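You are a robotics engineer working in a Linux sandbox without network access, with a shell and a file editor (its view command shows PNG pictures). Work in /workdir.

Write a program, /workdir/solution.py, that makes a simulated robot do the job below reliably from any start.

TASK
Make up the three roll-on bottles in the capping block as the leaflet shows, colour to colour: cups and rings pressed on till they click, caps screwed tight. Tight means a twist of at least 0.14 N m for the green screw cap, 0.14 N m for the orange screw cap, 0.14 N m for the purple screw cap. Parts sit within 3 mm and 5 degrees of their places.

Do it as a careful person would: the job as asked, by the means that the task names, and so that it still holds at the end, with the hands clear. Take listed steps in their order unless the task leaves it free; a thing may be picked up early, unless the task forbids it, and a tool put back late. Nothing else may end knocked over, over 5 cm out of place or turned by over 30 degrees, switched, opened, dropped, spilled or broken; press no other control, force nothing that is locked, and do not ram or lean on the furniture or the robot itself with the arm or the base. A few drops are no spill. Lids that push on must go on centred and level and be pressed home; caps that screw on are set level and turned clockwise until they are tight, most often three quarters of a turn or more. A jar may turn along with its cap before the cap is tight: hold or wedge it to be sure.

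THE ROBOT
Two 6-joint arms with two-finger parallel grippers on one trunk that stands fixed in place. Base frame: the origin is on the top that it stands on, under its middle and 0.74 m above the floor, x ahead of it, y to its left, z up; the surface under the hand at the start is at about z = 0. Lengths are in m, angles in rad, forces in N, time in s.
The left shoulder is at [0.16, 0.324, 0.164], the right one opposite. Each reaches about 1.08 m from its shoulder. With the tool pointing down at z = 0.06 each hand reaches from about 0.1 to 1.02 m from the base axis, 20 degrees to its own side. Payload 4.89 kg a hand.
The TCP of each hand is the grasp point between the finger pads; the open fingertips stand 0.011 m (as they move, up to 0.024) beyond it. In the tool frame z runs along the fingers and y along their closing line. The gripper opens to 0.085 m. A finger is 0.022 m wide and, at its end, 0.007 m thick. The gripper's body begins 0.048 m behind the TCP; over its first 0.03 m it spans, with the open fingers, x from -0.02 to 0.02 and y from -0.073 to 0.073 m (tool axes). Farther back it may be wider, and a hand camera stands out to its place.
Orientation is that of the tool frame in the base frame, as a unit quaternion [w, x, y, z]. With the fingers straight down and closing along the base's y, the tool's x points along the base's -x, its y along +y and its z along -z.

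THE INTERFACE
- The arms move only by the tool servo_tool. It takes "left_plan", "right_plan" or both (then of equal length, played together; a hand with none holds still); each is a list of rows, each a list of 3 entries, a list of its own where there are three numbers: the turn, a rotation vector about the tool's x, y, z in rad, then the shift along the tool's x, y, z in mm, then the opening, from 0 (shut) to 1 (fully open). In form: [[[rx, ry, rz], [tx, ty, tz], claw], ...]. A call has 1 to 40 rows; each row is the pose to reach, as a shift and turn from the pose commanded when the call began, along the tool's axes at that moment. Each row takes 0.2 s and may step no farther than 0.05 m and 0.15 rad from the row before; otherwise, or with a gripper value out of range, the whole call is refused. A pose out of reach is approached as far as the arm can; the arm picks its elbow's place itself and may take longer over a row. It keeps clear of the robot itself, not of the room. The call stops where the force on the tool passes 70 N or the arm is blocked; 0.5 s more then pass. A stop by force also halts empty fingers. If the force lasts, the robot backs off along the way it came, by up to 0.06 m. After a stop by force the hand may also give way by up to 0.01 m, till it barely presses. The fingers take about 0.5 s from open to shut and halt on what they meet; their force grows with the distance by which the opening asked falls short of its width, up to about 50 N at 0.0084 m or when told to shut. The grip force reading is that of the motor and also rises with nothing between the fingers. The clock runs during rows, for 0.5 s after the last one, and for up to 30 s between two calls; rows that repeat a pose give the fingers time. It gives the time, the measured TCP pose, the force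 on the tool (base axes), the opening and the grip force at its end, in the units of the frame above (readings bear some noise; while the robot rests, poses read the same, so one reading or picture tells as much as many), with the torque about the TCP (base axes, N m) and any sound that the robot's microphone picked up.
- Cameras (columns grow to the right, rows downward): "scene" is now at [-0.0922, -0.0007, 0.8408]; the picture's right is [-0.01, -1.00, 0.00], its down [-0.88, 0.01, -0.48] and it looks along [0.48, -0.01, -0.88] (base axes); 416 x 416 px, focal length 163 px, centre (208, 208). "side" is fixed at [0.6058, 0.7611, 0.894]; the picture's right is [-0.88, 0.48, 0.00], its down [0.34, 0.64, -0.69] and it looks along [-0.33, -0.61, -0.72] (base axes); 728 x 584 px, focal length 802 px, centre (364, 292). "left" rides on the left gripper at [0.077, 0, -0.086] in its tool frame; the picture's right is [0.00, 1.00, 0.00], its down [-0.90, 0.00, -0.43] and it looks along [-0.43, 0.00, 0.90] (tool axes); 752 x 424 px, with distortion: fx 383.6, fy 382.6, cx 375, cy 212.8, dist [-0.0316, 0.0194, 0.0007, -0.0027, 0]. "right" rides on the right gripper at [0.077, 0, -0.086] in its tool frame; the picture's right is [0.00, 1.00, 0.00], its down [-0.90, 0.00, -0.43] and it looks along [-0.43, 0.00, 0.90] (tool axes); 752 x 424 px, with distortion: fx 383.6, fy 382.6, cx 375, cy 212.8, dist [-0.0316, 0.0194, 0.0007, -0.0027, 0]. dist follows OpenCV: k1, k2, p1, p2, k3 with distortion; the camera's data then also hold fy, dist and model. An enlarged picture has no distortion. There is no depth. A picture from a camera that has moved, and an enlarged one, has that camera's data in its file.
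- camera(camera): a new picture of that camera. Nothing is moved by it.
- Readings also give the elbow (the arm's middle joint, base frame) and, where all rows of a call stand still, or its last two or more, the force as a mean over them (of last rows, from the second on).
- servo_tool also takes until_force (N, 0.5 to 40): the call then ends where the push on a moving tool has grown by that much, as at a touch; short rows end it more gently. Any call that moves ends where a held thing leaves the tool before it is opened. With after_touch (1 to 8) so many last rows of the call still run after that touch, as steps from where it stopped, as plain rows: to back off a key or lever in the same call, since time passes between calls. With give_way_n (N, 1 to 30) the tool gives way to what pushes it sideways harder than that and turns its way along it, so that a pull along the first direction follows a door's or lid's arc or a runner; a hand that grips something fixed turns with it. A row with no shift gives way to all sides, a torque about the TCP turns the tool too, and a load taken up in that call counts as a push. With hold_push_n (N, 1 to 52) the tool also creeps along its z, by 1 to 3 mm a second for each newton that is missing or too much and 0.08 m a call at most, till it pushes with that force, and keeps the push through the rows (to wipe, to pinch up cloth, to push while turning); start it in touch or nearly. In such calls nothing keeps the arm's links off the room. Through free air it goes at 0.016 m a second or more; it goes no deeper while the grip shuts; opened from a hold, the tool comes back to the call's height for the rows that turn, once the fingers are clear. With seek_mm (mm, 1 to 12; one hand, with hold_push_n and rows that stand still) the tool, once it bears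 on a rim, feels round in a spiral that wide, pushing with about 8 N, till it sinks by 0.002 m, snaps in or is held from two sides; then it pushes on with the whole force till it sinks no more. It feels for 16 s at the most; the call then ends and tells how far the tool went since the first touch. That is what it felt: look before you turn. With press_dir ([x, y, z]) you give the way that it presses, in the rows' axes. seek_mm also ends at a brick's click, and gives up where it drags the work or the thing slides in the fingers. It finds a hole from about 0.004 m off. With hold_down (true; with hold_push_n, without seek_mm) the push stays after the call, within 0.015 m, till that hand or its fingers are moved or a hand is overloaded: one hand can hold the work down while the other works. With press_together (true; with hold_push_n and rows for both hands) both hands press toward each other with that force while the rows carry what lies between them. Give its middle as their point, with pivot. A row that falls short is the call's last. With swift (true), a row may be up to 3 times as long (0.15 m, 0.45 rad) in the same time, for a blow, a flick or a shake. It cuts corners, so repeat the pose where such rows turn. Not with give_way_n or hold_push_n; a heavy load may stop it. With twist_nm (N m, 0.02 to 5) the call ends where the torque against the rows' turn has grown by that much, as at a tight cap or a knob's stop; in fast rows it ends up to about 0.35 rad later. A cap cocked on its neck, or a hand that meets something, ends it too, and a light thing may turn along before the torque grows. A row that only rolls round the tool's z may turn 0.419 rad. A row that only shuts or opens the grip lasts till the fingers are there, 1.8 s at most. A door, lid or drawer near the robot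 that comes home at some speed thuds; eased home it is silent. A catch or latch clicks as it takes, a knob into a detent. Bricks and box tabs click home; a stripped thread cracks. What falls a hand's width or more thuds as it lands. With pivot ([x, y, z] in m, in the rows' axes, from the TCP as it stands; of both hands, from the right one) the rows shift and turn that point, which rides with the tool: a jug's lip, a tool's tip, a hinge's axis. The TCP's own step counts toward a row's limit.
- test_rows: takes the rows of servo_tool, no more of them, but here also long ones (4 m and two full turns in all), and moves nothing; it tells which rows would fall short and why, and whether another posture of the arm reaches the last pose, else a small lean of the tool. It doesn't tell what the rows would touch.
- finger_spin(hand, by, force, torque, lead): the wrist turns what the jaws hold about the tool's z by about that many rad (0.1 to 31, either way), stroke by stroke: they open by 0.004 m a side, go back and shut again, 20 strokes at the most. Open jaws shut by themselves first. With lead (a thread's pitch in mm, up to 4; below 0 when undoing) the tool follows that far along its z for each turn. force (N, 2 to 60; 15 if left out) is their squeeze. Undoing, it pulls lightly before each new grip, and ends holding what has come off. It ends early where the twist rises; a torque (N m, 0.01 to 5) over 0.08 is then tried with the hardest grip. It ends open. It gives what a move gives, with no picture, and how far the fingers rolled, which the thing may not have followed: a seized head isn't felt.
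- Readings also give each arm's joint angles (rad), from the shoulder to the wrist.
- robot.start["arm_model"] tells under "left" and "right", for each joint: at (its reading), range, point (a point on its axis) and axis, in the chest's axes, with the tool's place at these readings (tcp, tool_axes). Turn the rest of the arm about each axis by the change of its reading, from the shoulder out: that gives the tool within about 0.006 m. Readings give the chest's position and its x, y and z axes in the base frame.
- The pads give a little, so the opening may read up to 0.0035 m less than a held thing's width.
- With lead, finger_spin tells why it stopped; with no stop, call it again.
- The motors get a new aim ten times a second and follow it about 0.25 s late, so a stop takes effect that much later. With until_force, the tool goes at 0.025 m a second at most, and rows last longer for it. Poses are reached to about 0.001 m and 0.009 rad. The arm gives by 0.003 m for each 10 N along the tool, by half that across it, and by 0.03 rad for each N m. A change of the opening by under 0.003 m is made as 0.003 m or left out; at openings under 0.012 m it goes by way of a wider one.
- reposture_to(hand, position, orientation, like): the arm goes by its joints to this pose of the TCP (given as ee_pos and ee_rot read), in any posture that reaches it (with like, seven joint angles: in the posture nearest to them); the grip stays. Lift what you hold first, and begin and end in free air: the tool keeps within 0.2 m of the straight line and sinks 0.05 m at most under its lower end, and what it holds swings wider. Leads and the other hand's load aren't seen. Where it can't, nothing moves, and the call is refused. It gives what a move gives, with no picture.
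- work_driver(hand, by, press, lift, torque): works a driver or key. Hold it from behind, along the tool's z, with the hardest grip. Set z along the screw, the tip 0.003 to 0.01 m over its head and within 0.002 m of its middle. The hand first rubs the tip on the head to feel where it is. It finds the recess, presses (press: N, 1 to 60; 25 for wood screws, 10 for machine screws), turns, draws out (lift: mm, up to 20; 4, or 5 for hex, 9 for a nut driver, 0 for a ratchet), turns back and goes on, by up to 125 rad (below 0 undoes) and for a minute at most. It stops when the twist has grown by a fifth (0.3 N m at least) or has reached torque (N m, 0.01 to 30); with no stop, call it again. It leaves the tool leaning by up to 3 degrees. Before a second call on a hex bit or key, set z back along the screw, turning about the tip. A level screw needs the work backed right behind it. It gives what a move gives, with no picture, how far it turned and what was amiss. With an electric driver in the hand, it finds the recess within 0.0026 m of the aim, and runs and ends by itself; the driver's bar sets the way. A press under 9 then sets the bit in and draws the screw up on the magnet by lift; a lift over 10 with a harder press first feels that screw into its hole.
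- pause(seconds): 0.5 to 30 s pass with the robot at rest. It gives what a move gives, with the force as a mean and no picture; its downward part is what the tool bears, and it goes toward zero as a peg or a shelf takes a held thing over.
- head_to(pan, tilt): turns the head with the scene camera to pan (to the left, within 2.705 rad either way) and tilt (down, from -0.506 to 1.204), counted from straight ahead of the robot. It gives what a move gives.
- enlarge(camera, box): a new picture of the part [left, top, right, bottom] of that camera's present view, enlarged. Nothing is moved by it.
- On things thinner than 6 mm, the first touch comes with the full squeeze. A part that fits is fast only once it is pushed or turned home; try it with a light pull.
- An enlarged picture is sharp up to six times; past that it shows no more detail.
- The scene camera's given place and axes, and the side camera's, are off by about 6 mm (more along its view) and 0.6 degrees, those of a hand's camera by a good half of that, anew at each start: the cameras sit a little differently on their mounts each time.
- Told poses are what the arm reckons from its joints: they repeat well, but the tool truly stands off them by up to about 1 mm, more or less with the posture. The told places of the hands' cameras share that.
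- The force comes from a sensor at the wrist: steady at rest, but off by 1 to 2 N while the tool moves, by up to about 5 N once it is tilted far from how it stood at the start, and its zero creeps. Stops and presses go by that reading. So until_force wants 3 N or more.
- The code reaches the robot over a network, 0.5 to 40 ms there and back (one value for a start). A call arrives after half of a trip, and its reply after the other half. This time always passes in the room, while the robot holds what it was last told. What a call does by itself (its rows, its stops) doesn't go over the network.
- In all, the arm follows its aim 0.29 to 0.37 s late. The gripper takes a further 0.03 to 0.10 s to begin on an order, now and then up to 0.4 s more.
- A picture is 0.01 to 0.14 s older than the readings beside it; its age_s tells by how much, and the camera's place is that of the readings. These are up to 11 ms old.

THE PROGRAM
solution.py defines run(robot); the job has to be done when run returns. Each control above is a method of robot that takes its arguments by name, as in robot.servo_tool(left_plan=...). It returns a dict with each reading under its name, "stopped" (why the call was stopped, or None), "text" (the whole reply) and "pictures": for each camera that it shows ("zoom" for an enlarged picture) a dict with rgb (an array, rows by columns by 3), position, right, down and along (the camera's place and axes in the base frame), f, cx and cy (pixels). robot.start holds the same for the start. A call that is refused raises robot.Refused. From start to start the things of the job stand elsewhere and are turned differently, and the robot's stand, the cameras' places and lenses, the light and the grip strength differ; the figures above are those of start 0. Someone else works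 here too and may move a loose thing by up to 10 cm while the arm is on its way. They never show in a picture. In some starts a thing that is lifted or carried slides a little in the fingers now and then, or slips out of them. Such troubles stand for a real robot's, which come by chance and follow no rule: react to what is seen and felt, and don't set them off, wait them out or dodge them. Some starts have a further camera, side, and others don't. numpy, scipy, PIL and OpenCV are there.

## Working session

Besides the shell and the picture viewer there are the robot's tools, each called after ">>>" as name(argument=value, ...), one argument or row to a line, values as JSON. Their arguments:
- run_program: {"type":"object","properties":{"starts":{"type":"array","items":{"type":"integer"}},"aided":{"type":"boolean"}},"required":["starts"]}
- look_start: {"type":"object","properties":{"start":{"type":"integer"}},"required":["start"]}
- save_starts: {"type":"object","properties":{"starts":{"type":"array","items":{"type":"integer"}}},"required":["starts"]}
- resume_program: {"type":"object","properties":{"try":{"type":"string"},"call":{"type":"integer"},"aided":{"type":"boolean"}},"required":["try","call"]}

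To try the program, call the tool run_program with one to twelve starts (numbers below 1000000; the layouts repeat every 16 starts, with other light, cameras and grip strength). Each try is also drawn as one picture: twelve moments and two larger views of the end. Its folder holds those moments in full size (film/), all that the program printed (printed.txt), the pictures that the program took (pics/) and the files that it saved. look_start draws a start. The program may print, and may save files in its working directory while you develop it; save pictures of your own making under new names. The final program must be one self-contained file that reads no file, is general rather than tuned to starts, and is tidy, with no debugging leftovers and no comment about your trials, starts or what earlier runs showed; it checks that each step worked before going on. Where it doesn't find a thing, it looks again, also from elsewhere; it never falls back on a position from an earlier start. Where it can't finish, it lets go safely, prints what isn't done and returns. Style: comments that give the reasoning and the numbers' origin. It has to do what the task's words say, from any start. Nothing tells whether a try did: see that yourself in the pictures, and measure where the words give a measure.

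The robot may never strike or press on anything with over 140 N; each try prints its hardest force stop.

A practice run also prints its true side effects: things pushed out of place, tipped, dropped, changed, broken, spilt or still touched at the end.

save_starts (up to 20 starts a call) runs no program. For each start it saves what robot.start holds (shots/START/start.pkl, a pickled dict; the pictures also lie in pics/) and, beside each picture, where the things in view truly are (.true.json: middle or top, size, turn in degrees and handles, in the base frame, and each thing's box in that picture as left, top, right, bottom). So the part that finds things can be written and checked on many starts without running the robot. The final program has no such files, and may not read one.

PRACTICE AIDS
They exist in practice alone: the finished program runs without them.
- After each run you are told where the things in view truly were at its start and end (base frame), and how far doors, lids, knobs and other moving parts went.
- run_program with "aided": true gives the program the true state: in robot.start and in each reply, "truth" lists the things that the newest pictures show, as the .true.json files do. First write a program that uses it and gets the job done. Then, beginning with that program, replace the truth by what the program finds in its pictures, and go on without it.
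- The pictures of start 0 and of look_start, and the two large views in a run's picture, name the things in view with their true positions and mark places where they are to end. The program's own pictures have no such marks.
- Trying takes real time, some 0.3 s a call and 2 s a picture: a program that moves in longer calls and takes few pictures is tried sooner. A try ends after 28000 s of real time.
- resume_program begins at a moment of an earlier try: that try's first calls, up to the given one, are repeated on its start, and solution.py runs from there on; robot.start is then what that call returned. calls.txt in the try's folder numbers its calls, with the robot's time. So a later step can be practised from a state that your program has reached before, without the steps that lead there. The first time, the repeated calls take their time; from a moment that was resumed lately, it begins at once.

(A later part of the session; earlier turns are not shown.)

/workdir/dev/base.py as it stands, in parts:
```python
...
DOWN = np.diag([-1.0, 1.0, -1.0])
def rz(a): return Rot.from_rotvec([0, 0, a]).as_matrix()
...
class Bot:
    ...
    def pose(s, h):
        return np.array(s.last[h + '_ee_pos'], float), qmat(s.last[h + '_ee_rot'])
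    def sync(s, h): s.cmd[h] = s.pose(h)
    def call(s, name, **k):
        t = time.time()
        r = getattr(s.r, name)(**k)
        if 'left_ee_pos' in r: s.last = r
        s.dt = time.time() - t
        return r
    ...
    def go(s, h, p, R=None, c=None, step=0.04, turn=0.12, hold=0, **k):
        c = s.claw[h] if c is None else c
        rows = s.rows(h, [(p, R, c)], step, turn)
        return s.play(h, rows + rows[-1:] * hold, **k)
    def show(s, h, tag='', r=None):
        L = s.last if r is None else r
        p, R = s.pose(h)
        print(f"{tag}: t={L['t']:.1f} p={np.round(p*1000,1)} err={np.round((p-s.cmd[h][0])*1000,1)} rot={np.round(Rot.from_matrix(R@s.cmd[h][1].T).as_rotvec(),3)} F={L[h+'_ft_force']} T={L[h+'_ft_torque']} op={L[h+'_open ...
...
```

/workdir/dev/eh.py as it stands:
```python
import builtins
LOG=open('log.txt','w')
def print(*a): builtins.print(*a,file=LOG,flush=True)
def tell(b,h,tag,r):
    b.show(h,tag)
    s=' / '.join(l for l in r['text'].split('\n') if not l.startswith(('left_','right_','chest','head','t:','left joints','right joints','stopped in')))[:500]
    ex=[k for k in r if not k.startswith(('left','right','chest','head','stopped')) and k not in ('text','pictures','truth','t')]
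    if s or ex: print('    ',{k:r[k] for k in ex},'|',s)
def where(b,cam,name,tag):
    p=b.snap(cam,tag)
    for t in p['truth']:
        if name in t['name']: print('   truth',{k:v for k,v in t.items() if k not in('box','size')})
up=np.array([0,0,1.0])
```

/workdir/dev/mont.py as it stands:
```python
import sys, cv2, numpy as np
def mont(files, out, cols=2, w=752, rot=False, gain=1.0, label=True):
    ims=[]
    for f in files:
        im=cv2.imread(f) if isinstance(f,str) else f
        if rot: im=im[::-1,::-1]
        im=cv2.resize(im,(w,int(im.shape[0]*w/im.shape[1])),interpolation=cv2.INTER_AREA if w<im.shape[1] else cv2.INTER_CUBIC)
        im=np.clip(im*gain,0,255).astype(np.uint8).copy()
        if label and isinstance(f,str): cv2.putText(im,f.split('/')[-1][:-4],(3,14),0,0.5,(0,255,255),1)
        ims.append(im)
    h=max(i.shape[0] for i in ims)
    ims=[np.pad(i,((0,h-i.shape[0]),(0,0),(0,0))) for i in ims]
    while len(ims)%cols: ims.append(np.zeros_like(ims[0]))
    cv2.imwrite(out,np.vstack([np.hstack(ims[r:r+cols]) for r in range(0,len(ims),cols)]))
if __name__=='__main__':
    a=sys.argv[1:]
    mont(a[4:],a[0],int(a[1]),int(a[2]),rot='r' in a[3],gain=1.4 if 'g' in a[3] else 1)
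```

```bash
cd /workdir; cut -c1-260 runs/010_start0/log.txt; tail -3 runs/010_start0/calls.txt; cd runs/010_start0; python3 ../../dev/mont.py ../../view/a.png 3 520 n ball_at.png ball_over.png ball_touch.png ball_left_z.png ring_over.png ring_left_z.png ring_pressed_z.png cap_over.png cap_touch.png
```

```text
above: t=79.4 p=[265.8 347.7 200. ] err=[-0.2 -0.3  0. ] rot=[-0.006  0.    -0.002] F=[1.4, -1.1, -0.4] T=[0.17, 0.18, 0.0] op=0.0381 g=0.1 stop=None dt=2.4
short: t=81.5 p=[266.  348.   96.9] err=[ 0.   0.  36.9] rot=[-0.     0.002 -0.002] F=[-0.2, -0.7, 0.3] T=[0.11, -0.03, 0.01] op=0.0381 g=0.0 stop=None dt=1.5
     {} | left hand out of reach, approached as far as the arm can: row 7 (row 7: the arm would meet the robot's body; short by 0.019 m and 0.0 rad)
t: 81.5
left_ee_pos: [0.266, 0.348, 0.0969]
left_ee_rot: [-0.001, 0.001, 1.0, 0.0]
left_ft_force: [-0.2, -0.7, 0.3]
left_ft_torque: [0.11, -0.03, 0.01]
left_opening: 0.0381
left_grasp_force: 0.0
left_joint angles: [-0.325, -0.775, 0.0, 2.681, 1.902, 1.571, -0.326]
left_elbow: [-0.2199, 0.3179, 0.4671]
left hand out of reach, approached as far as the arm can: row 7 (row 7: the arm would meet the robot's body; short by 0.019 m and 0.0 rad)
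right_ee_pos: [0.3296, -0.3291, 0.25]
right_ee_rot: [0.001, -0.002, 1.0, -0.001]
right_ft_force: [0.2, 0.9, -0.2]
right_ft_torque: [-0.1, 0.05, -0.01]
right_opening: 0.0851
right_grasp_force: 0.0
right_joint angles: [-0.164, -0.602, 0.0, 2.231, 1.63, 1.573, -0.168]
right_elbow: [-0.1761, -0.3741, 0.5141]
left joints allow a turn about the tool's z of: [2.618, 0.0]
chest position: [0.0, -0.0001, 0.164]
chest axes: [[1.0, 0.0, 0.0], [0.0, 1.0, 0.0], [0.0, 0.0, 1.0]]
head pan, tilt: [-0.012, 1.073]
zero: t=82.3 p=[265.9 348.   97. ] err=[-0.1  0.  37. ] rot=[-0.     0.002 -0.002] F=[-0.1, -0.9, 0.2] T=[0.13, -0.01, 0.01] op=0.0381 g=0.0 stop=None dt=0.6
back: t=83.5 p=[265.5 347.7 199.7] err=[-0.5 -0.3 -0.3] rot=[ 0.002 -0.004 -0.002] F=[0.3, -0.6, -0.8] T=[0.07, 0.05, -0.01] op=0.0381 g=0.2 stop=None dt=1.0
grip: t=89.1 p=[252.  263.9  42.9] err=[ 0.  -0.1 -0.1] rot=[-0.002 -0.     0.008] F=[0.0, -0.4, 0.4] T=[0.07, 0.0, 0.02] op=0.02 g=18.5 stop=None dt=1.9
ball touch: t=99.0 p=[ 347.2 -127.6  129.3] err=[0. 0. 0.] rot=[0. 0. 0.] F=[0.9, -0.1, 0.1] T=[0.02, 0.15, 0.01] op=0.02 g=18.0 stop=stopped in row 18 (left hand): the force on the tool changed by as much as was asked; the commanded pose now lies on the row's
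   truth {'name': 'roller ball', 'centre': [0.266, 0.348, 0.022], 'yaw': 170.0, 'tilt': 0, 'foot_top_z': [0.012, 0.032]}
   truth {'name': 'roller ball', 'centre': [0.348, -0.127, 0.109], 'yaw': 170.0, 'tilt': 2, 'foot_top_z': [0.098, 0.119]}
   truth {'name': 'roller ball', 'centre': [0.237, 0.18, 0.022], 'yaw': 170.0, 'tilt': 0, 'foot_top_z': [0.012, 0.032]}
   truth {'name': 'roller ball', 'centre': [0.266, 0.348, 0.022], 'yaw': 170.0, 'tilt': 0, 'foot_top_z': [0.012, 0.032]}
   truth {'name': 'roller ball', 'centre': [0.345, -0.128, 0.105], 'yaw': 169.0, 'tilt': 13, 'foot_top_z': [0.092, 0.117]}
   truth {'name': 'roller ball', 'centre': [0.237, 0.18, 0.022], 'yaw': 170.0, 'tilt': 0, 'foot_top_z': [0.012, 0.032]}
grip: t=110.6 p=[ 305.8 -330.1   33.5] err=[-0.2 -0.1  0.3] rot=[-0.002 -0.002  0.004] F=[0.1, 0.6, 0.6] T=[-0.08, 0.02, 0.0] op=0.0292 g=18.3 stop=None dt=2.1
ring touch: t=119.8 p=[ 345.4 -127.7  128.9] err=[0. 0. 0.] rot=[0. 0. 0.] F=[0.2, 0.4, 0.0] T=[-0.03, 0.03, -0.01] op=0.0292 g=19.2 stop=stopped in row 18 (right hand): the force on the tool changed by as much as was asked; the commanded pose now lies on the 
   truth {'name': 'purple snap ring', 'centre': [0.345, -0.128, 0.109], 'yaw': -88.0, 'tilt': 0, 'foot_top_z': [0.104, 0.115]}
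   truth {'name': 'purple snap ring', 'centre': [0.345, -0.128, 0.106], 'yaw': -88.0, 'tilt': 0, 'foot_top_z': [0.101, 0.112]}
over: t=123.6 p=[ 345.5 -128.8  150.4] err=[ 0.1 -0.8  0.4] rot=[ 0.     0.006 -0.006] F=[0.4, 0.3, 0.6] T=[-0.05, 0.05, 0.0] op=0.0185 g=0.2 stop=None dt=1.1
touch: t=126.0 p=[ 345.8 -128.1  136.5] err=[0. 0. 0.] rot=[0. 0. 0.] F=[0.8, 0.4, 1.4] T=[-0.03, 0.1, 0.0] op=0.0185 g=0.1 stop=stopped in row 10 (right hand): the force on the tool changed by as much as was asked; the commanded pose now lies on the row's lin
ring push 15: t=127.7 p=[ 345.9 -128.   136. ] err=[ 0.1  0.1 -0.5] rot=[ 0.002 -0.006  0.006] F=[0.4, 0.0, 13.9] T=[-0.06, 0.13, 0.0] op=0.0185 g=0.3 stop=None dt=3.0
ring push 30: t=129.3 p=[ 346.9 -127.8  134.5] err=[ 1.1  0.3 -2. ] rot=[ 0.006 -0.008  0.006] F=[-2.9, -0.5, 29.3] T=[0.0, 0.13, 0.0] op=0.0192 g=3.1 stop=None dt=3.5
     {'heard': 'snap'} | heard: snap
zero: t=130.1 p=[ 346.9 -127.8  134.4] err=[ 1.1  0.3 -2.1] rot=[ 0.006 -0.008  0.006] F=[-2.8, -0.3, 29.2] T=[-0.02, 0.13, 0.0] op=0.0192 g=2.4 stop=None dt=2.3
up: t=131.2 p=[ 344.  -128.5  159.4] err=[ -1.4  -0.5 -10.6] rot=[-0.008  0.006 -0.006] F=[0.5, 0.5, -0.3] T=[-0.06, 0.07, -0.03] op=0.0185 g=0.0 stop=None dt=1.7
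   truth {'name': 'purple roll-on bottle', 'centre': [0.346, -0.128, 0.054], 'yaw': -90.0, 'tilt': 0, 'foot_top_z': [0.014, 0.094]}
   truth {'name': 'purple ball cup', 'centre': [0.346, -0.128, 0.095], 'yaw': -101.0, 'tilt': 0, 'foot_top_z': [0.085, 0.105]}
   truth {'name': 'purple snap ring', 'centre': [0.346, -0.128, 0.105], 'yaw': -87.0, 'tilt': 0, 'foot_top_z': [0.1, 0.111]}
   truth {'name': 'purple screw cap', 'centre': [0.413, -0.242, 0.03], 'yaw': -88.0, 'tilt': 0, 'foot_top_z': [0.008, 0.052]}
grip: t=138.0 p=[ 413.1 -241.6   50.9] err=[ 0.1  0.4 -0.1] rot=[0.    0.    0.002] F=[0.6, 0.3, 0.5] T=[-0.03, 0.07, 0.0] op=0.0359 g=17.8 stop=None dt=2.2
cap touch: t=147.1 p=[ 345.6 -127.7  129. ] err=[0. 0. 0.] rot=[0. 0. 0.] F=[0.4, 0.9, 0.7] T=[-0.12, 0.09, 0.0] op=0.0359 g=17.8 stop=stopped in row 13 (right hand): the force on the tool changed by as much as was asked; the commanded pose now lies on the row
   truth {'name': 'purple screw cap', 'centre': [0.346, -0.128, 0.108], 'yaw': -88.0, 'tilt': 0, 'foot_top_z': [0.086, 0.13]}
pause: t=148.1 p=[ 345.6 -127.7  129. ] err=[0. 0. 0.] rot=[0. 0. 0.] F=[0.5, 0.5, 0.7] T=[-0.07, 0.1, 0.0] op=0.0359 g=17.8 stop=None dt=1.9
t: 148.1
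left_ee_pos: [0.3517, 0.2996, 0.2197]
left_ee_rot: [0.0, 0.001, 1.0, -0.001]
left_ft_force: [0.6, -1.6, -1.0]
left_mean force: [0.48, -1.56, -1.07]
left_ft_torque: [0.23, 0.06, -0.01]
left_opening: 0.0296
left_grasp_force: 0.1
left_joint angles: [-0.049, -0.487, 0.0, 2.257, 1.77, 1.569, -0.051]
left_elbow: [-0.1379, 0.403, 0.5403]
right_ee_pos: [0.3456, -0.1277, 0.129]
right_ee_rot: [0.0, -0.001, 1.0, 0.0]
right_ft_force: [0.5, 0.5, 0.7]
right_mean force: [0.33, 0.52, 0.73]
right_ft_torque: [-0.07, 0.1, 0.0]
right_opening: 0.0359
right_grasp_force: 17.8
right_joint angles: [0.463, -0.096, 0.0, 2.251, 2.155, 1.571, 0.461]
right_elbow: [0.02, -0.4317, 0.587]
chest position: [0.0, -0.0001, 0.164]
chest axes: [[1.0, 0.0, 0.0], [0.0, 1.0, 0.0], [0.0, 0.0, 1.0]]
head pan, tilt: [-0.012, 1.073]
113 147.1 s servo_tool
114 147.1 s camera
115 148.1 s pause
```

View /workdir/view/a.png

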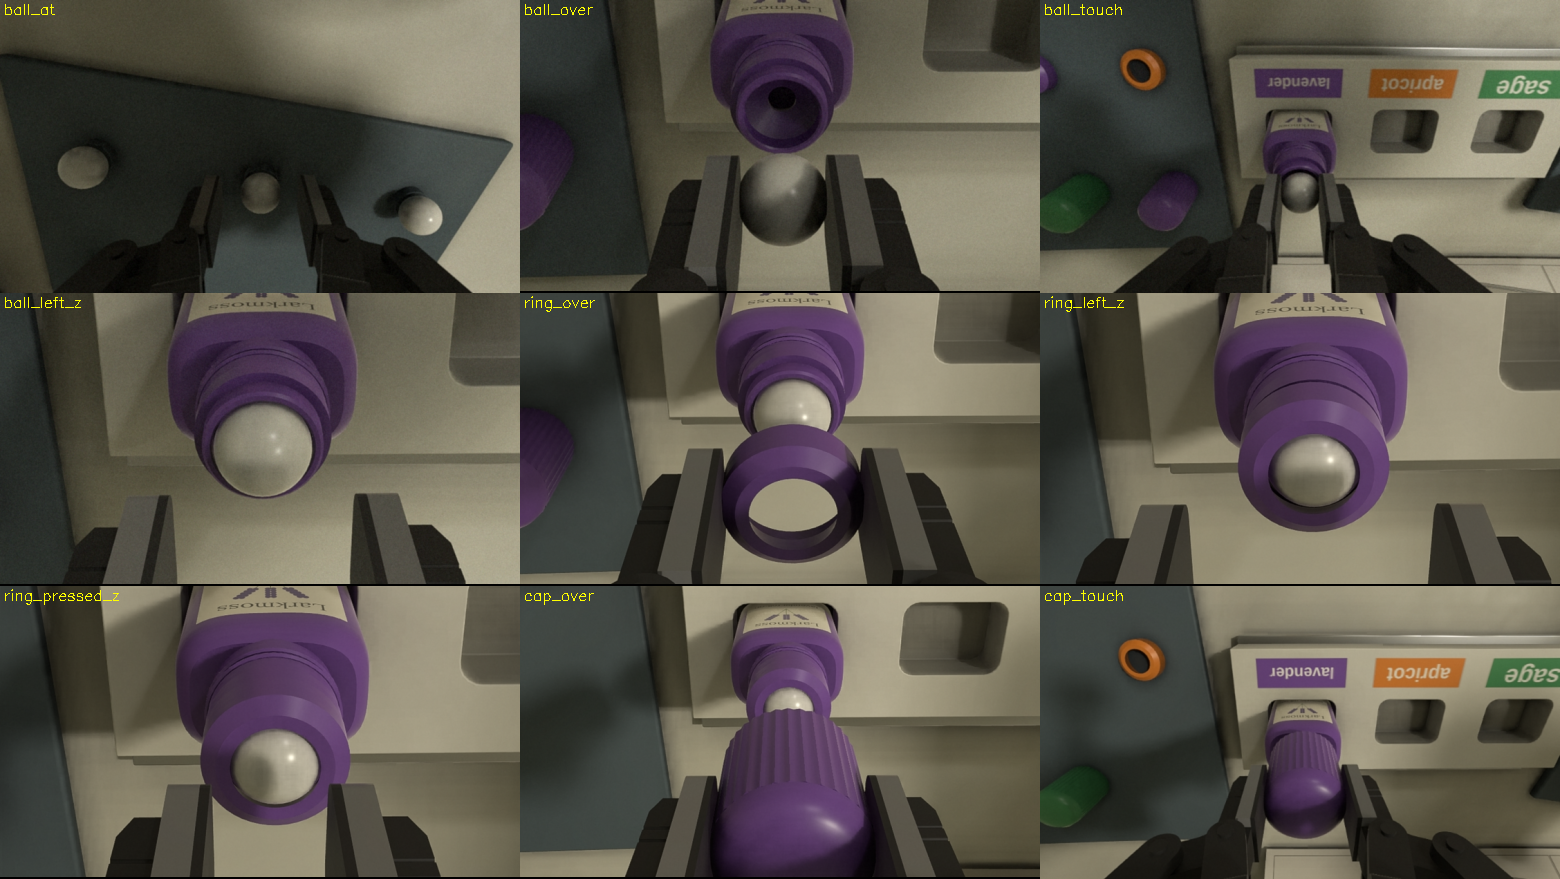

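```bash
cd /workdir; cat > dev/e8.py <<'E'
def run(robot):
    b = Bot(robot); h='right'; c=0.033/0.085
    print({k:v for k,v in robot.start.items() if 'allow' in k})
    tot=0
    for i in range(30):
        r=b.call('servo_tool',right_plan=[[[0,0,0.15],[0,0,0],c],[[0,0,0.3],[0,0,0],c],[[0,0,0.3],[0,0,0],c]],hold_push_n=4); tot+=0.3
        b.sync(h); L=b.last; R=b.pose(h)[1]
        print(f"{tot:.1f} t={L['t']} p={L[h+'_ee_pos']} yaw={np.degrees(np.arctan2(-R[1,0],-R[0,0])):.1f} F={L[h+'_ft_force']} T={L[h+'_ft_torque']} op={L[h+'_opening']} g={L[h+'_grasp_force']} {L['stopped']} {L.get('heard')}",[(k,v) for k,v in L.items() if 'allow' in k or 'reach' in k])
        if i%3==2 or abs(L[h+'_ft_torque'][2])>0.05: where(b,h,'purple scr',f'cap{i}')
        if any('reach' in k for k in L): 
            b.call('servo_tool',right_plan=[[[0,0,0],[0,0,-1],0.55]]*3)
            b.call('servo_tool',right_plan=[[[0,0,-0.4*(k+1)],[0,0,0],0.55] for k in range(12)])
            b.call('servo_tool',right_plan=[[[0,0,0],[0,0,0],c]]*4)
E
cat dev/base.py dev/eh.py dev/e8.py > solution.py
```

```text
(no output)
```

>>> resume_program(
  try="010_start0",
  call=115,
  aided=true,
)

```text
start 0: the program ran to its end; ended at 200 s after 47 calls; force stops 1, the hardest at 70 N; side effects: rollon right board is still touched; picture: runs/011_start0/film.png
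truly, at the start (base frame, m): green roll-on bottle middle [0.419, 0.235, 0.048], turned -92.0 degrees; roller ball middle [0.266, 0.348, 0.022], turned 170.0 degrees; orange roll-on bottle middle [0.405, 0.152, 0.048], turned -111.0 degrees; roller ball middle [0.252, 0.264, 0.022], turned 170.0 degrees; purple roll-on bottle middle [0.434, 0.319, 0.048], turned -96.0 degrees; roller ball middle [0.237, 0.181, 0.022], turned 170.0 degrees; green ball cup middle [0.321, 0.166, 0.018], turned -100.0 degrees; green snap ring middle [0.309, -0.415, 0.014], turned -88.0 degrees; green screw cap middle [0.416, -0.327, 0.03], turned -88.0 degrees; orange ball cup middle [0.35, 0.334, 0.018], turned -100.0 degrees; orange snap ring middle [0.303, -0.245, 0.014], turned -88.0 degrees; orange screw cap middle [0.418, -0.412, 0.03], turned -88.0 degrees; purple ball cup middle [0.336, 0.25, 0.018], turned -100.0 degrees; purple snap ring middle [0.306, -0.33, 0.014], turned -88.0 degrees; purple screw cap middle [0.413, -0.242, 0.03], turned -88.0 degrees; leaflet middle [0.607, 0.042, 0.133], turned -91.0 degrees
truly, at the end (base frame, m): green roll-on bottle middle [0.419, 0.235, 0.048], turned -92.0 degrees; roller ball middle [0.266, 0.348, 0.022], turned 170.0 degrees; orange roll-on bottle middle [0.405, 0.151, 0.048], turned -111.0 degrees; roller ball middle [0.344, -0.126, 0.105], turned 175.0 degrees; purple roll-on bottle middle [0.344, -0.126, 0.054], turned -90.0 degrees; roller ball middle [0.237, 0.18, 0.022], turned 170.0 degrees; green ball cup middle [0.321, 0.166, 0.018], turned -100.0 degrees; green screw cap middle [0.415, -0.323, 0.03], turned -91.0 degrees; orange ball cup middle [0.35, 0.334, 0.018], turned -100.0 degrees; orange snap ring middle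 [0.301, -0.252, 0.013], turned -91.0 degrees; orange screw cap middle [0.416, -0.416, 0.03], turned -88.0 degrees; purple ball cup middle [0.344, -0.126, 0.095], turned -101.0 degrees; purple snap ring middle [0.316, -0.276, 0.013], turned -68.0 degrees; purple screw cap middle [0.411, -0.246, 0.03], turned -88.0 degrees; parts board middle [0.363, -0.334, 0.004], turned -88.0 degrees; capping block middle [0.344, -0.049, 0.018], turned -91.0 degrees
```

```bash
cd /workdir; cut -c1-260 runs/011_start0/log.txt | head -20; sed -n 108,125p runs/011_start0/calls.txt
```

```text
{}
0.3 t=150.9 p=[0.3306, -0.2067, 0.0942] yaw=-17.2 F=[0.5, 0.6, 0.7] T=[-0.07, 0.07, 0.0] op=0.0337 g=0.0 None None [("right joints allow a turn about the tool's z of", [2.443, -3.491])]
0.6 t=152.2 p=[0.3307, -0.2067, 0.0904] yaw=-34.1 F=[0.8, 0.6, 0.5] T=[-0.06, 0.11, 0.0] op=0.0337 g=0.2 None None [("right joints allow a turn about the tool's z of", [2.094, -3.84])]
0.9 t=153.4 p=[0.3305, -0.2069, 0.0863] yaw=-51.6 F=[0.6, 0.6, 0.3] T=[-0.07, 0.1, -0.01] op=0.0337 g=0.0 None None [("right joints allow a turn about the tool's z of", [1.745, -4.189])]
   truth {'name': 'purple screw cap', 'centre': [0.412, -0.244, 0.03], 'yaw': -88.0, 'tilt': 0, 'foot_top_z': [0.008, 0.052]}
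1.2 t=154.7 p=[0.3305, -0.2068, 0.0829] yaw=-68.4 F=[0.3, 0.4, 0.5] T=[-0.05, 0.05, -0.01] op=0.0337 g=0.1 None None [("right joints allow a turn about the tool's z of", [1.571, -4.363])]
1.5 t=155.9 p=[0.3306, -0.2068, 0.0798] yaw=-85.8 F=[0.3, 0.2, 0.5] T=[-0.02, 0.06, -0.01] op=0.0337 g=0.0 None None [("right joints allow a turn about the tool's z of", [1.222, -4.712])]
1.8 t=157.1 p=[0.3306, -0.207, 0.0758] yaw=-103.1 F=[0.3, 0.4, 0.3] T=[-0.05, 0.06, 0.01] op=0.0337 g=0.0 None None [("right joints allow a turn about the tool's z of", [0.873, -5.061])]
   truth {'name': 'purple screw cap', 'centre': [0.412, -0.244, 0.03], 'yaw': -88.0, 'tilt': 0, 'foot_top_z': [0.008, 0.052]}
2.1 t=158.4 p=[0.3309, -0.2073, 0.073] yaw=-120.4 F=[0.5, 0.6, 0.5] T=[-0.06, 0.09, -0.01] op=0.0337 g=0.0 None None [("right joints allow a turn about the tool's z of", [0.698, -5.411])]
2.4 t=159.7 p=[0.3309, -0.2073, 0.0689] yaw=-137.2 F=[0.3, 0.6, 0.2] T=[-0.07, 0.05, 0.0] op=0.0337 g=0.1 None None [("right joints allow a turn about the tool's z of", [0.349, -5.585])]
2.7 t=160.9 p=[0.3304, -0.2073, 0.0657] yaw=-154.5 F=[0.3, 0.4, 0.1] T=[-0.04, 0.05, -0.01] op=0.0337 g=0.1 None None [("right joints allow a turn about the tool's z of", [0.0, -5.934])]
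   truth {'name': 'purple screw cap', 'centre': [0.412, -0.244, 0.03], 'yaw': -88.0, 'tilt': 0, 'foot_top_z': [0.008, 0.052]}
3.0 t=161.8 p=[0.3303, -0.2083, 0.0645] yaw=-160.3 F=[0.4, 0.5, 0.3] T=[-0.05, 0.06, 0.0] op=0.0337 g=0.1 None None [('right hand out of reach, approached as far as the arm can', 'row 1 (row 1: joint 6 at its end (1 is at the shoulder); short by 0.0 m and 0.05
3.3 t=170.7 p=[0.3301, -0.2071, 0.0621] yaw=97.3 F=[0.6, 0.5, 0.3] T=[-0.04, 0.08, 0.02] op=0.0337 g=0.1 None None [("right joints allow a turn about the tool's z of", [4.363, -1.571])]
3.6 t=171.9 p=[0.3301, -0.2072, 0.0586] yaw=80.2 F=[0.5, 0.7, 0.2] T=[-0.06, 0.08, -0.01] op=0.0337 g=0.0 None None [("right joints allow a turn about the tool's z of", [4.189, -1.92])]
   truth {'name': 'purple screw cap', 'centre': [0.412, -0.244, 0.03], 'yaw': -88.0, 'tilt': 0, 'foot_top_z': [0.008, 0.052]}
3.9 t=173.2 p=[0.3299, -0.2069, 0.0554] yaw=62.8 F=[0.1, 0.6, 0.3] T=[-0.08, 0.03, -0.01] op=0.0337 g=0.0 None None [("right joints allow a turn about the tool's z of", [3.84, -2.094])]
4.2 t=174.4 p=[0.3304, -0.2072, 0.0523] yaw=45.7 F=[0.5, 0.8, 0.2] T=[-0.08, 0.09, 0.01] op=0.0337 g=0.1 None None [("right joints allow a turn about the tool's z of", [3.491, -2.443])]
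4.5 t=175.6 p=[0.3299, -0.207, 0.0481] yaw=28.7 F=[0.7, 0.5, 0.1] T=[-0.03, 0.1, 0.0] op=0.0337 g=0.1 None None [("right joints allow a turn about the tool's z of", [3.142, -2.793])]
108 140.4 s servo_tool
109 141.9 s servo_tool
110 143.1 s servo_tool
111 143.1 s enlarge
112 145.0 s servo_tool
113 148.6 s servo_tool
114 148.6 s camera
115 149.7 s pause
116 150.9 s servo_tool
117 152.2 s servo_tool
118 153.4 s servo_tool
119 153.4 s camera
120 154.7 s servo_tool
121 155.9 s servo_tool
122 157.1 s servo_tool
123 157.2 s camera
124 158.4 s servo_tool
125 159.7 s servo_tool
```

View /workdir/runs/011_start0/film.png

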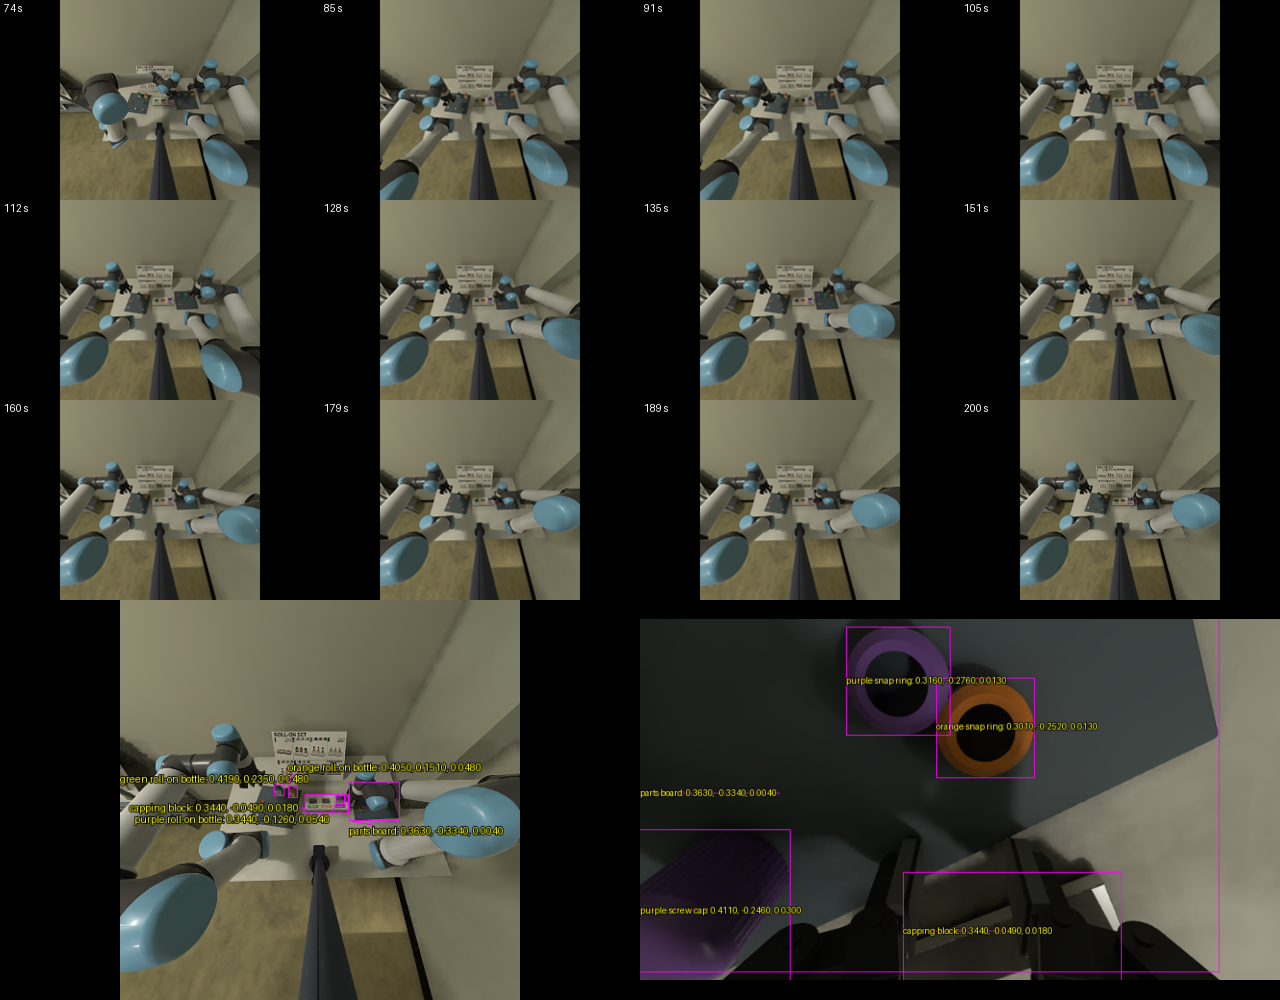

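```bash
cd /workdir
cat > dev/e9.py <<'E'
def fine(b,h,p,R=DOWN,n=2,tag=''):
    b.sync(h); b.go(h,p,R,hold=1); e=[np.round((b.pose(h)[0]-p)*1000,1)]
    for i in range(n):
        b.sync(h); b.go(h,p,R,hold=1); e.append(np.round((b.pose(h)[0]-p)*1000,1))
    print('fine',tag,*e)
def press(b,h,P,z,op):
    b.go(h,P+(z+0.004)*up,DOWN,op/0.085,hold=3); fine(b,h,P+(z+0.004)*up,n=1)
    r=b.go(h,P+(z-0.005)*up,DOWN,step=0.002,until_force=4); tell(b,h,'touch',r)
    r=b.go(h,b.cmd[h][0]-0.03*up,DOWN,step=0.002,until_force=32); tell(b,h,'press',r)
    b.go(h,b.cmd[h][0]+0.04*up,DOWN,hold=1); b.sync(h); b.show(h,'up')
def run(robot):
    b = Bot(robot)
    T = {t['name']: t for t in robot.start['truth']}
    P=np.array([0.345,-0.128,0]); h='left'
    b.go('right',[0.33,-0.33,0.25],DOWN)
    t=T['purple roll-on bottle']; c=np.array(t['centre']); c[2]=0; R=rz(np.radians(t['yaw']+90))@DOWN
    b.go(h,c+0.15*up,R,0.75); b.go(h,c+0.075*up,R,step=0.02); b.go(h,c+0.075*up,R,0.041/0.085,hold=3)
    b.go(h,c+0.2*up,R); b.go(h,P+0.2*up,DOWN); fine(b,h,P+0.11*up)
    r=b.go(h,P+0.06*up,DOWN,step=0.005,until_force=5); tell(b,h,'bottle in',r)
    b.go(h,b.cmd[h][0],DOWN,0.75,hold=2); b.go(h,P+0.2*up,DOWN)
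    c=np.array(T['purple ball cup']['centre']); c[2]=0
    b.go(h,c+0.2*up,DOWN,0.55); fine(b,h,c+0.041*up); b.go(h,c+0.041*up,DOWN,0.0255/0.085,hold=3); b.show(h,'grip')
    b.go(h,c+0.2*up,DOWN); b.go(h,P+0.2*up,DOWN); fine(b,h,P+0.131*up)
    r=b.go(h,P+0.09*up,DOWN,step=0.002,until_force=4); tell(b,h,'cup touch',r)
    b.go(h,b.cmd[h][0],DOWN,0.45,hold=2); b.go(h,P+0.135*up,DOWN); press(b,h,P,0.1304,0.016)
    b.go(h,P+0.2*up,DOWN,0.45)
    c=np.array([0.252,0.264,0])
    b.go(h,c+0.2*up,DOWN); fine(b,h,c+0.045*up); b.go(h,c+0.045*up,DOWN,0.0175/0.085,hold=3); b.show(h,'grip')
    b.go(h,c+0.2*up,DOWN); b.go(h,P+0.2*up,DOWN); fine(b,h,P+0.14*up)
    r=b.go(h,P+0.12*up,DOWN,step=0.002,until_force=3); tell(b,h,'ball touch',r)
    b.go(h,b.cmd[h][0],DOWN,0.35,hold=2); b.go(h,P+0.22*up,DOWN); b.go(h,[0.35,0.3,0.22],DOWN)
    h='right'; c=np.array([0.306,-0.33,0])
    b.go(h,c+0.2*up,DOWN,0.55); fine(b,h,c+0.0332*up); b.go(h,c+0.0332*up,DOWN,0.026/0.085,hold=3); b.show(h,'grip')
    b.go(h,c+0.2*up,DOWN); b.go(h,P+0.2*up,DOWN); fine(b,h,P+0.135*up)
    r=b.go(h,P+0.115*up,DOWN,step=0.002,until_force=4); tell(b,h,'ring touch',r)
    b.go(h,b.cmd[h][0],DOWN,0.45,hold=2); b.go(h,P+0.142*up,DOWN,hold=1); press(b,h,P,0.1365,0.0185)
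    b.go(h,P+0.2*up,DOWN,0.65)
    c=np.array([0.413,-0.242,0]); cl=0.033/0.085
    b.go(h,c+0.2*up,DOWN); fine(b,h,c+0.051*up); b.go(h,c+0.051*up,DOWN,cl,hold=3); b.show(h,'grip')
    b.go(h,c+0.2*up,DOWN); b.go(h,P+0.2*up,DOWN); R=rz(2.9)@DOWN; b.go(h,P+0.2*up,rz(1.5)@DOWN); b.go(h,P+0.2*up,R); fine(b,h,P+0.158*up,R)
    r=b.go(h,P+0.12*up,R,step=0.004,until_force=4); tell(b,h,'cap touch',r)
    where(b,h,'purple scr','cap_touch')
    if b.pose(h)[0][2]>0.132: return
    tot=0
    for i in range(32):
        r=b.call('servo_tool',right_plan=[[[0,0,0.15],[0,0,0],cl],[[0,0,0.3],[0,0,0],cl],[[0,0,0.3],[0,0,0],cl]],hold_push_n=4); tot+=0.3
        b.sync(h); L=b.last; R=b.pose(h)[1]
        print(f"{tot:.1f} t={L['t']} p={L[h+'_ee_pos']} yaw={np.degrees(np.arctan2(-R[1,0],-R[0,0])):.1f} F={L[h+'_ft_force']} T={L[h+'_ft_torque']} op={L[h+'_opening']} g={L[h+'_grasp_force']} {L['stopped']} {L.get('heard')}")
        if i%3==2 or abs(L[h+'_ft_torque'][2])>0.05: where(b,h,'purple scr',f'cap{i}')
        if any('reach' in k for k in L): 
            b.call('servo_tool',right_plan=[[[0,0,0],[0,0,-1],0.55]]*3)
            b.call('servo_tool',right_plan=[[[0,0,-0.4*(k+1)],[0,0,0],0.55] for k in range(12)])
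            b.call('servo_tool',right_plan=[[[0,0,0],[0,0,0],cl]]*4)
E
cat dev/base.py dev/eh.py dev/e9.py > solution.py
```

```text
(no output)
```

>>> run_program(
  starts=[0],
  aided=true,
)

```text
start 0: the program ran to its end; ended at 169 s after 125 calls; force stops 0; side effects: rollon cap2 is still touched; picture: runs/012_start0/film.png
truly, at the start (base frame, m): green roll-on bottle middle [0.419, 0.235, 0.048], turned -92.0 degrees; roller ball middle [0.266, 0.348, 0.022], turned 170.0 degrees; orange roll-on bottle middle [0.405, 0.152, 0.048], turned -111.0 degrees; roller ball middle [0.252, 0.264, 0.022], turned 170.0 degrees; purple roll-on bottle middle [0.434, 0.319, 0.048], turned -96.0 degrees; roller ball middle [0.237, 0.181, 0.022], turned 170.0 degrees; green ball cup middle [0.321, 0.166, 0.018], turned -100.0 degrees; green snap ring middle [0.309, -0.415, 0.014], turned -88.0 degrees; green screw cap middle [0.416, -0.327, 0.03], turned -88.0 degrees; orange ball cup middle [0.35, 0.334, 0.018], turned -100.0 degrees; orange snap ring middle [0.303, -0.245, 0.014], turned -88.0 degrees; orange screw cap middle [0.418, -0.412, 0.03], turned -88.0 degrees; purple ball cup middle [0.336, 0.25, 0.018], turned -100.0 degrees; purple snap ring middle [0.306, -0.33, 0.014], turned -88.0 degrees; purple screw cap middle [0.413, -0.242, 0.03], turned -88.0 degrees; leaflet middle [0.607, 0.042, 0.133], turned -91.0 degrees
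truly, at the end (base frame, m): green roll-on bottle middle [0.419, 0.235, 0.048], turned -92.0 degrees; roller ball middle [0.266, 0.348, 0.022], turned 170.0 degrees; orange roll-on bottle middle [0.405, 0.151, 0.048], turned -111.0 degrees; roller ball middle [0.345, -0.128, 0.105], turned 166.0 degrees; purple roll-on bottle middle [0.345, -0.128, 0.054], turned -100.0 degrees; roller ball middle [0.238, 0.18, 0.022], turned 170.0 degrees; green ball cup middle [0.321, 0.166, 0.018], turned -100.0 degrees; green snap ring middle [0.309, -0.415, 0.014], turned -88.0 degrees; green screw cap middle [0.416, -0.327, 0.03], turned -88.0 degrees; orange ball cup middle [0.35, 0.333, 0.018], turned -100.0 degrees; orange snap ring middle [0.303, -0.245, 0.014], turned -88.0 degrees; orange screw cap middle [0.418, -0.412, 0.03], turned -88.0 degrees; purple ball cup middle [0.345, -0.128, 0.095], turned -109.0 degrees; purple snap ring middle [0.345, -0.128, 0.105], turned -101.0 degrees; purple screw cap middle [0.345, -0.128, 0.104], turned -100.0 degrees; capping block middle [0.345, -0.05, 0.018], turned -90.0 degrees
```

```bash
cd /workdir; cut -c1-200 runs/012_start0/log.txt | sed "s/'name': 'purple screw cap', //"
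```

```text
fine  [ 1.3  1.2 -0.1] [-0.9 -1.3 -0.4] [0.1 0.6 0.2]
bottle in: t=18.7 p=[ 345.2 -127.6   81.4] err=[0. 0. 0.] rot=[0. 0. 0.] F=[0.5, -0.6, 0.9] T=[0.03, 0.02, -0.01] op=0.0448 g=18.2 stop=stopped in row 8 (left hand): the force on the tool changed by a
fine  [-0.4  1.3  0.1] [0.4 0.4 0.1] [ 0.4 -0.6  0. ]
grip: t=29.3 p=[336.4 249.4  41. ] err=[ 0.4 -0.6  0. ] rot=[-0.006  0.002  0.006] F=[0.8, -0.5, -0.7] T=[0.07, 0.1, 0.0] op=0.0285 g=19.0 stop=None dt=2.8
fine  [ 0.3  0.4 -0.1] [ 0.3 -0.4  0.1] [-0.4  0.4  0.3]
cup touch: t=38.9 p=[ 344.9 -128.   119.5] err=[0. 0. 0.] rot=[0. 0. 0.] F=[0.1, -1.1, 0.6] T=[0.15, 0.0, 0.01] op=0.0285 g=19.3 stop=stopped in row 9 (left hand): the force on the tool changed by as 
fine  [-0.1  0.4 -0.4] [-0.2 -0.9  0.9]
touch: t=46.2 p=[ 345.1 -128.9  130.5] err=[0. 0. 0.] rot=[0. 0. 0.] F=[0.2, -0.7, 0.4] T=[0.07, 0.02, 0.0] op=0.0155 g=0.1 stop=stopped in row 5 (left hand): the force on the tool changed by as much 
press: t=48.7 p=[ 345.5 -129.   129.5] err=[0. 0. 0.] rot=[0. 0. 0.] F=[-0.4, -0.4, 2.3] T=[0.14, 0.02, -0.01] op=0.0155 g=0.5 stop=stopped in row 10 (left hand): the force on the tool changed by as m
     {'heard': 'snap'} | heard: snap
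up: t=50.0 p=[ 345.4 -128.5  168.9] err=[0. 0. 0.] rot=[0. 0. 0.] F=[1.2, -0.5, -0.6] T=[0.06, 0.16, -0.03] op=0.0155 g=0.1 stop=None dt=1.3
fine  [-0.5  0.6  0. ] [-0.6  0.7  0. ] [ 0.3 -0.2  0.2]
grip: t=59.0 p=[252.4 263.8  45.2] err=[ 0.4 -0.2  0.2] rot=[-0.006  0.002 -0.002] F=[0.7, -0.5, 0.4] T=[0.07, 0.09, 0.01] op=0.02 g=17.6 stop=None dt=2.7
fine  [ 0.1 -0.2  1.2] [ 0.  -0.2  0. ] [ 0.2  0.7 -0.1]
ball touch: t=68.8 p=[ 345.2 -127.5  129.1] err=[0. 0. 0.] rot=[0. 0. 0.] F=[1.2, -1.4, 0.8] T=[0.15, 0.18, 0.02] op=0.02 g=17.8 stop=stopped in row 9 (left hand): the force on the tool changed by as 
fine  [-0.2 -0.5 -0.4] [0.1 0.5 0.5] [ 0.  -0.6 -0.5]
grip: t=80.7 p=[ 306.  -330.6   32.7] err=[ 0.  -0.6 -0.5] rot=[0.006 0.006 0.002] F=[0.8, 0.3, 0.4] T=[-0.01, 0.11, -0.01] op=0.0292 g=18.8 stop=None dt=3.2
fine  [ 0.6 -0.2  0.1] [-0.7 -0.2  0.2] [ 0.4 -0.3  0.1]
ring touch: t=89.1 p=[ 345.5 -128.   129. ] err=[0. 0. 0.] rot=[0. 0. 0.] F=[0.3, 1.1, 0.4] T=[-0.14, 0.05, -0.01] op=0.0292 g=18.4 stop=stopped in row 6 (right hand): the force on the tool changed by
fine  [-0.2  0.1 -0.2] [-0.2  0.1 -0.3]
touch: t=96.4 p=[ 345.6 -127.9  136.5] err=[0. 0. 0.] rot=[0. 0. 0.] F=[0.1, 0.4, 0.7] T=[-0.03, 0.04, -0.01] op=0.0185 g=0.1 stop=stopped in row 5 (right hand): the force on the tool changed by as mu
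press: t=98.7 p=[ 345.7 -128.1  135.2] err=[0. 0. 0.] rot=[0. 0. 0.] F=[0.2, 1.0, 3.2] T=[0.01, 0.1, -0.02] op=0.0185 g=0.1 stop=stopped in row 9 (right hand): the force on the tool changed by as much
     {'heard': 'snap'} | heard: snap
up: t=99.9 p=[ 345.7 -128.3  174.3] err=[0. 0. 0.] rot=[0. 0. 0.] F=[0.4, 0.3, -0.2] T=[-0.02, 0.06, -0.01] op=0.0185 g=0.0 stop=None dt=1.5
fine  [0.9 0.1 0. ] [-0.2 -0.3 -0.1] [-0.2 -0.1 -0.1]
grip: t=108.3 p=[ 413.  -242.2   50.9] err=[ 0.  -0.2 -0.1] rot=[-0.006 -0.002  0.004] F=[0.7, 0.3, 0.2] T=[-0.03, 0.11, 0.0] op=0.0359 g=18.9 stop=None dt=2.4
fine  [-0.3 -0.2 -0.1] [ 0.8 -0.1 -0.1] [-0.5 -0.2 -0.3]
cap touch: t=123.3 p=[ 344.9 -127.6  129.4] err=[0. 0. 0.] rot=[0. 0. 0.] F=[0.7, 0.1, 0.7] T=[-0.02, 0.02, -0.02] op=0.0359 g=18.5 stop=stopped in row 10 (right hand): the force on the tool changed b
   truth {'centre': [0.343, -0.128, 0.108], 'yaw': 78.0, 'tilt': 1, 'foot_top_z': [0.086, 0.13]}
0.3 t=124.6 p=[0.3452, -0.1278, 0.1291] yaw=148.7 F=[0.8, -0.5, 2.9] T=[-0.06, 0.03, 0.02] op=0.0359 g=18.4 None None
0.6 t=125.8 p=[0.345, -0.128, 0.129] yaw=131.7 F=[0.5, -0.2, 3.4] T=[-0.03, 0.09, 0.01] op=0.0359 g=18.6 None None
0.9 t=127.0 p=[0.345, -0.1281, 0.1288] yaw=114.2 F=[0.4, -0.1, 3.0] T=[-0.07, 0.1, 0.02] op=0.0359 g=18.7 None None
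   truth {'centre': [0.344, -0.128, 0.108], 'yaw': 26.0, 'tilt': 0, 'foot_top_z': [0.086, 0.13]}
1.2 t=128.3 p=[0.345, -0.1281, 0.1287] yaw=97.2 F=[0.5, 0.0, 3.4] T=[-0.05, 0.08, 0.03] op=0.0359 g=18.4 None None
1.5 t=129.5 p=[0.3449, -0.1281, 0.1285] yaw=80.1 F=[0.4, 0.3, 3.2] T=[-0.1, 0.1, 0.0] op=0.0359 g=18.6 None None
1.8 t=130.8 p=[0.3449, -0.128, 0.1283] yaw=62.9 F=[0.7, 0.6, 2.8] T=[-0.11, 0.07, 0.03] op=0.0359 g=18.2 None None
   truth {'centre': [0.345, -0.127, 0.107], 'yaw': -25.0, 'tilt': 0, 'foot_top_z': [0.085, 0.129]}
2.1 t=132.1 p=[0.3447, -0.1279, 0.1281] yaw=45.5 F=[-0.2, 0.3, 6.3] T=[-0.14, 0.1, 0.01] op=0.0359 g=19.3 None None
2.4 t=133.3 p=[0.3445, -0.1277, 0.1279] yaw=28.7 F=[0.4, 0.6, 3.1] T=[-0.06, 0.1, 0.03] op=0.0359 g=18.9 None None
2.7 t=134.5 p=[0.3444, -0.1274, 0.1278] yaw=11.4 F=[0.5, 0.6, 2.8] T=[-0.02, 0.07, 0.04] op=0.0359 g=18.3 None None
   truth {'centre': [0.345, -0.127, 0.107], 'yaw': -77.0, 'tilt': 0, 'foot_top_z': [0.085, 0.129]}
3.0 t=135.8 p=[0.3443, -0.1276, 0.1277] yaw=-5.8 F=[0.8, 2.0, 3.4] T=[0.04, 0.1, 0.03] op=0.0359 g=18.0 None None
3.3 t=137.0 p=[0.3443, -0.1271, 0.1276] yaw=-23.2 F=[0.4, 0.6, 5.9] T=[-0.06, 0.14, 0.04] op=0.0359 g=18.8 None None
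3.6 t=138.2 p=[0.3444, -0.1276, 0.1276] yaw=-40.1 F=[0.2, 2.0, 3.5] T=[-0.02, 0.09, 0.03] op=0.0359 g=18.9 None None
   truth {'centre': [0.345, -0.128, 0.106], 'yaw': -128.0, 'tilt': 0, 'foot_top_z': [0.085, 0.128]}
3.9 t=139.5 p=[0.3446, -0.1273, 0.1275] yaw=-57.4 F=[0.6, 1.1, 3.1] T=[-0.08, 0.07, 0.02] op=0.0359 g=18.5 None None
4.2 t=140.8 p=[0.3447, -0.1273, 0.1273] yaw=-74.6 F=[0.8, 0.9, 3.2] T=[-0.08, 0.07, 0.04] op=0.0359 g=18.7 None None
4.5 t=142.1 p=[0.3453, -0.1273, 0.1273] yaw=-91.6 F=[0.8, 0.9, 4.2] T=[-0.09, 0.11, 0.03] op=0.0359 g=18.8 None None
   truth {'centre': [0.345, -0.128, 0.106], 'yaw': -180.0, 'tilt': 1, 'foot_top_z': [0.084, 0.128]}
4.8 t=143.4 p=[0.345, -0.1275, 0.1272] yaw=-108.8 F=[2.5, 0.8, 2.8] T=[-0.08, -0.01, 0.02] op=0.0359 g=18.7 None None
5.1 t=144.6 p=[0.3451, -0.1272, 0.127] yaw=-126.3 F=[2.3, 1.1, 4.2] T=[0.0, 0.08, 0.01] op=0.0359 g=18.4 None None
5.4 t=145.8 p=[0.3455, -0.1274, 0.1269] yaw=-143.4 F=[2.3, 0.4, 3.0] T=[-0.05, -0.08, 0.03] op=0.0359 g=18.6 None None
   truth {'centre': [0.344, -0.128, 0.106], 'yaw': 129.0, 'tilt': 1, 'foot_top_z': [0.084, 0.128]}
5.7 t=146.7 p=[0.3454, -0.1281, 0.1267] yaw=-149.0 F=[1.5, 2.1, 3.5] T=[0.0, 0.16, 0.02] op=0.0359 g=18.5 None None
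6.0 t=154.0 p=[0.3447, -0.1274, 0.126] yaw=108.4 F=[0.0, 0.7, 5.3] T=[-0.14, 0.12, 0.02] op=0.0359 g=18.4 None None
6.3 t=155.2 p=[0.3452, -0.1272, 0.1255] yaw=91.1 F=[0.2, -0.2, 5.1] T=[-0.08, 0.14, 0.03] op=0.0359 g=18.0 None None
   truth {'centre': [0.345, -0.128, 0.105], 'yaw': 89.0, 'tilt': 0, 'foot_top_z': [0.083, 0.127]}
6.6 t=156.5 p=[0.3451, -0.1273, 0.1255] yaw=74.2 F=[0.7, 0.2, 2.4] T=[-0.04, 0.1, 0.03] op=0.0359 g=17.9 None None
6.9 t=157.7 p=[0.3452, -0.1272, 0.1253] yaw=56.9 F=[0.9, -0.2, 5.8] T=[-0.07, 0.14, 0.02] op=0.0359 g=18.1 None None
7.2 t=158.9 p=[0.3453, -0.1275, 0.1252] yaw=39.8 F=[2.3, -0.1, 2.9] T=[-0.01, 0.0, 0.03] op=0.0359 g=18.9 None None
   truth {'centre': [0.344, -0.128, 0.105], 'yaw': 37.0, 'tilt': 0, 'foot_top_z': [0.083, 0.127]}
7.5 t=160.2 p=[0.345, -0.1274, 0.1251] yaw=22.6 F=[1.5, 0.2, 3.6] T=[-0.08, 0.01, 0.02] op=0.0359 g=18.4 None None
7.8 t=161.5 p=[0.3451, -0.1276, 0.1253] yaw=5.2 F=[1.9, 0.1, 5.9] T=[-0.09, 0.04, 0.03] op=0.0359 g=18.9 None None
8.1 t=162.7 p=[0.3447, -0.1275, 0.1253] yaw=-11.9 F=[2.2, 0.3, 3.4] T=[-0.04, 0.03, 0.02] op=0.0359 g=18.1 None None
   truth {'centre': [0.344, -0.128, 0.104], 'yaw': -14.0, 'tilt': 1, 'foot_top_z': [0.082, 0.127]}
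8.4 t=164.0 p=[0.345, -0.1276, 0.1251] yaw=-29.1 F=[0.5, 0.1, 3.4] T=[-0.05, 0.09, 0.02] op=0.0359 g=18.6 None None
8.7 t=165.2 p=[0.3449, -0.1277, 0.125] yaw=-46.5 F=[0.8, 0.0, 3.2] T=[-0.03, 0.04, 0.0] op=0.0359 g=18.3 None None
9.0 t=166.5 p=[0.3447, -0.1277, 0.1248] yaw=-63.5 F=[1.9, 0.1, 3.2] T=[-0.04, 0.02, 0.03] op=0.0359 g=18.7 None None
   truth {'centre': [0.344, -0.127, 0.104], 'yaw': -66.0, 'tilt': 1, 'foot_top_z': [0.082, 0.126]}
9.3 t=167.7 p=[0.3455, -0.1278, 0.1243] yaw=-80.5 F=[1.3, -0.1, 3.4] T=[-0.05, -0.06, 0.03] op=0.0359 g=18.1 None None
9.6 t=169.0 p=[0.3452, -0.1279, 0.1241] yaw=-98.0 F=[1.7, -0.8, 5.4] T=[-0.02, 0.03, 0.02] op=0.0359 g=18.5 None None
```

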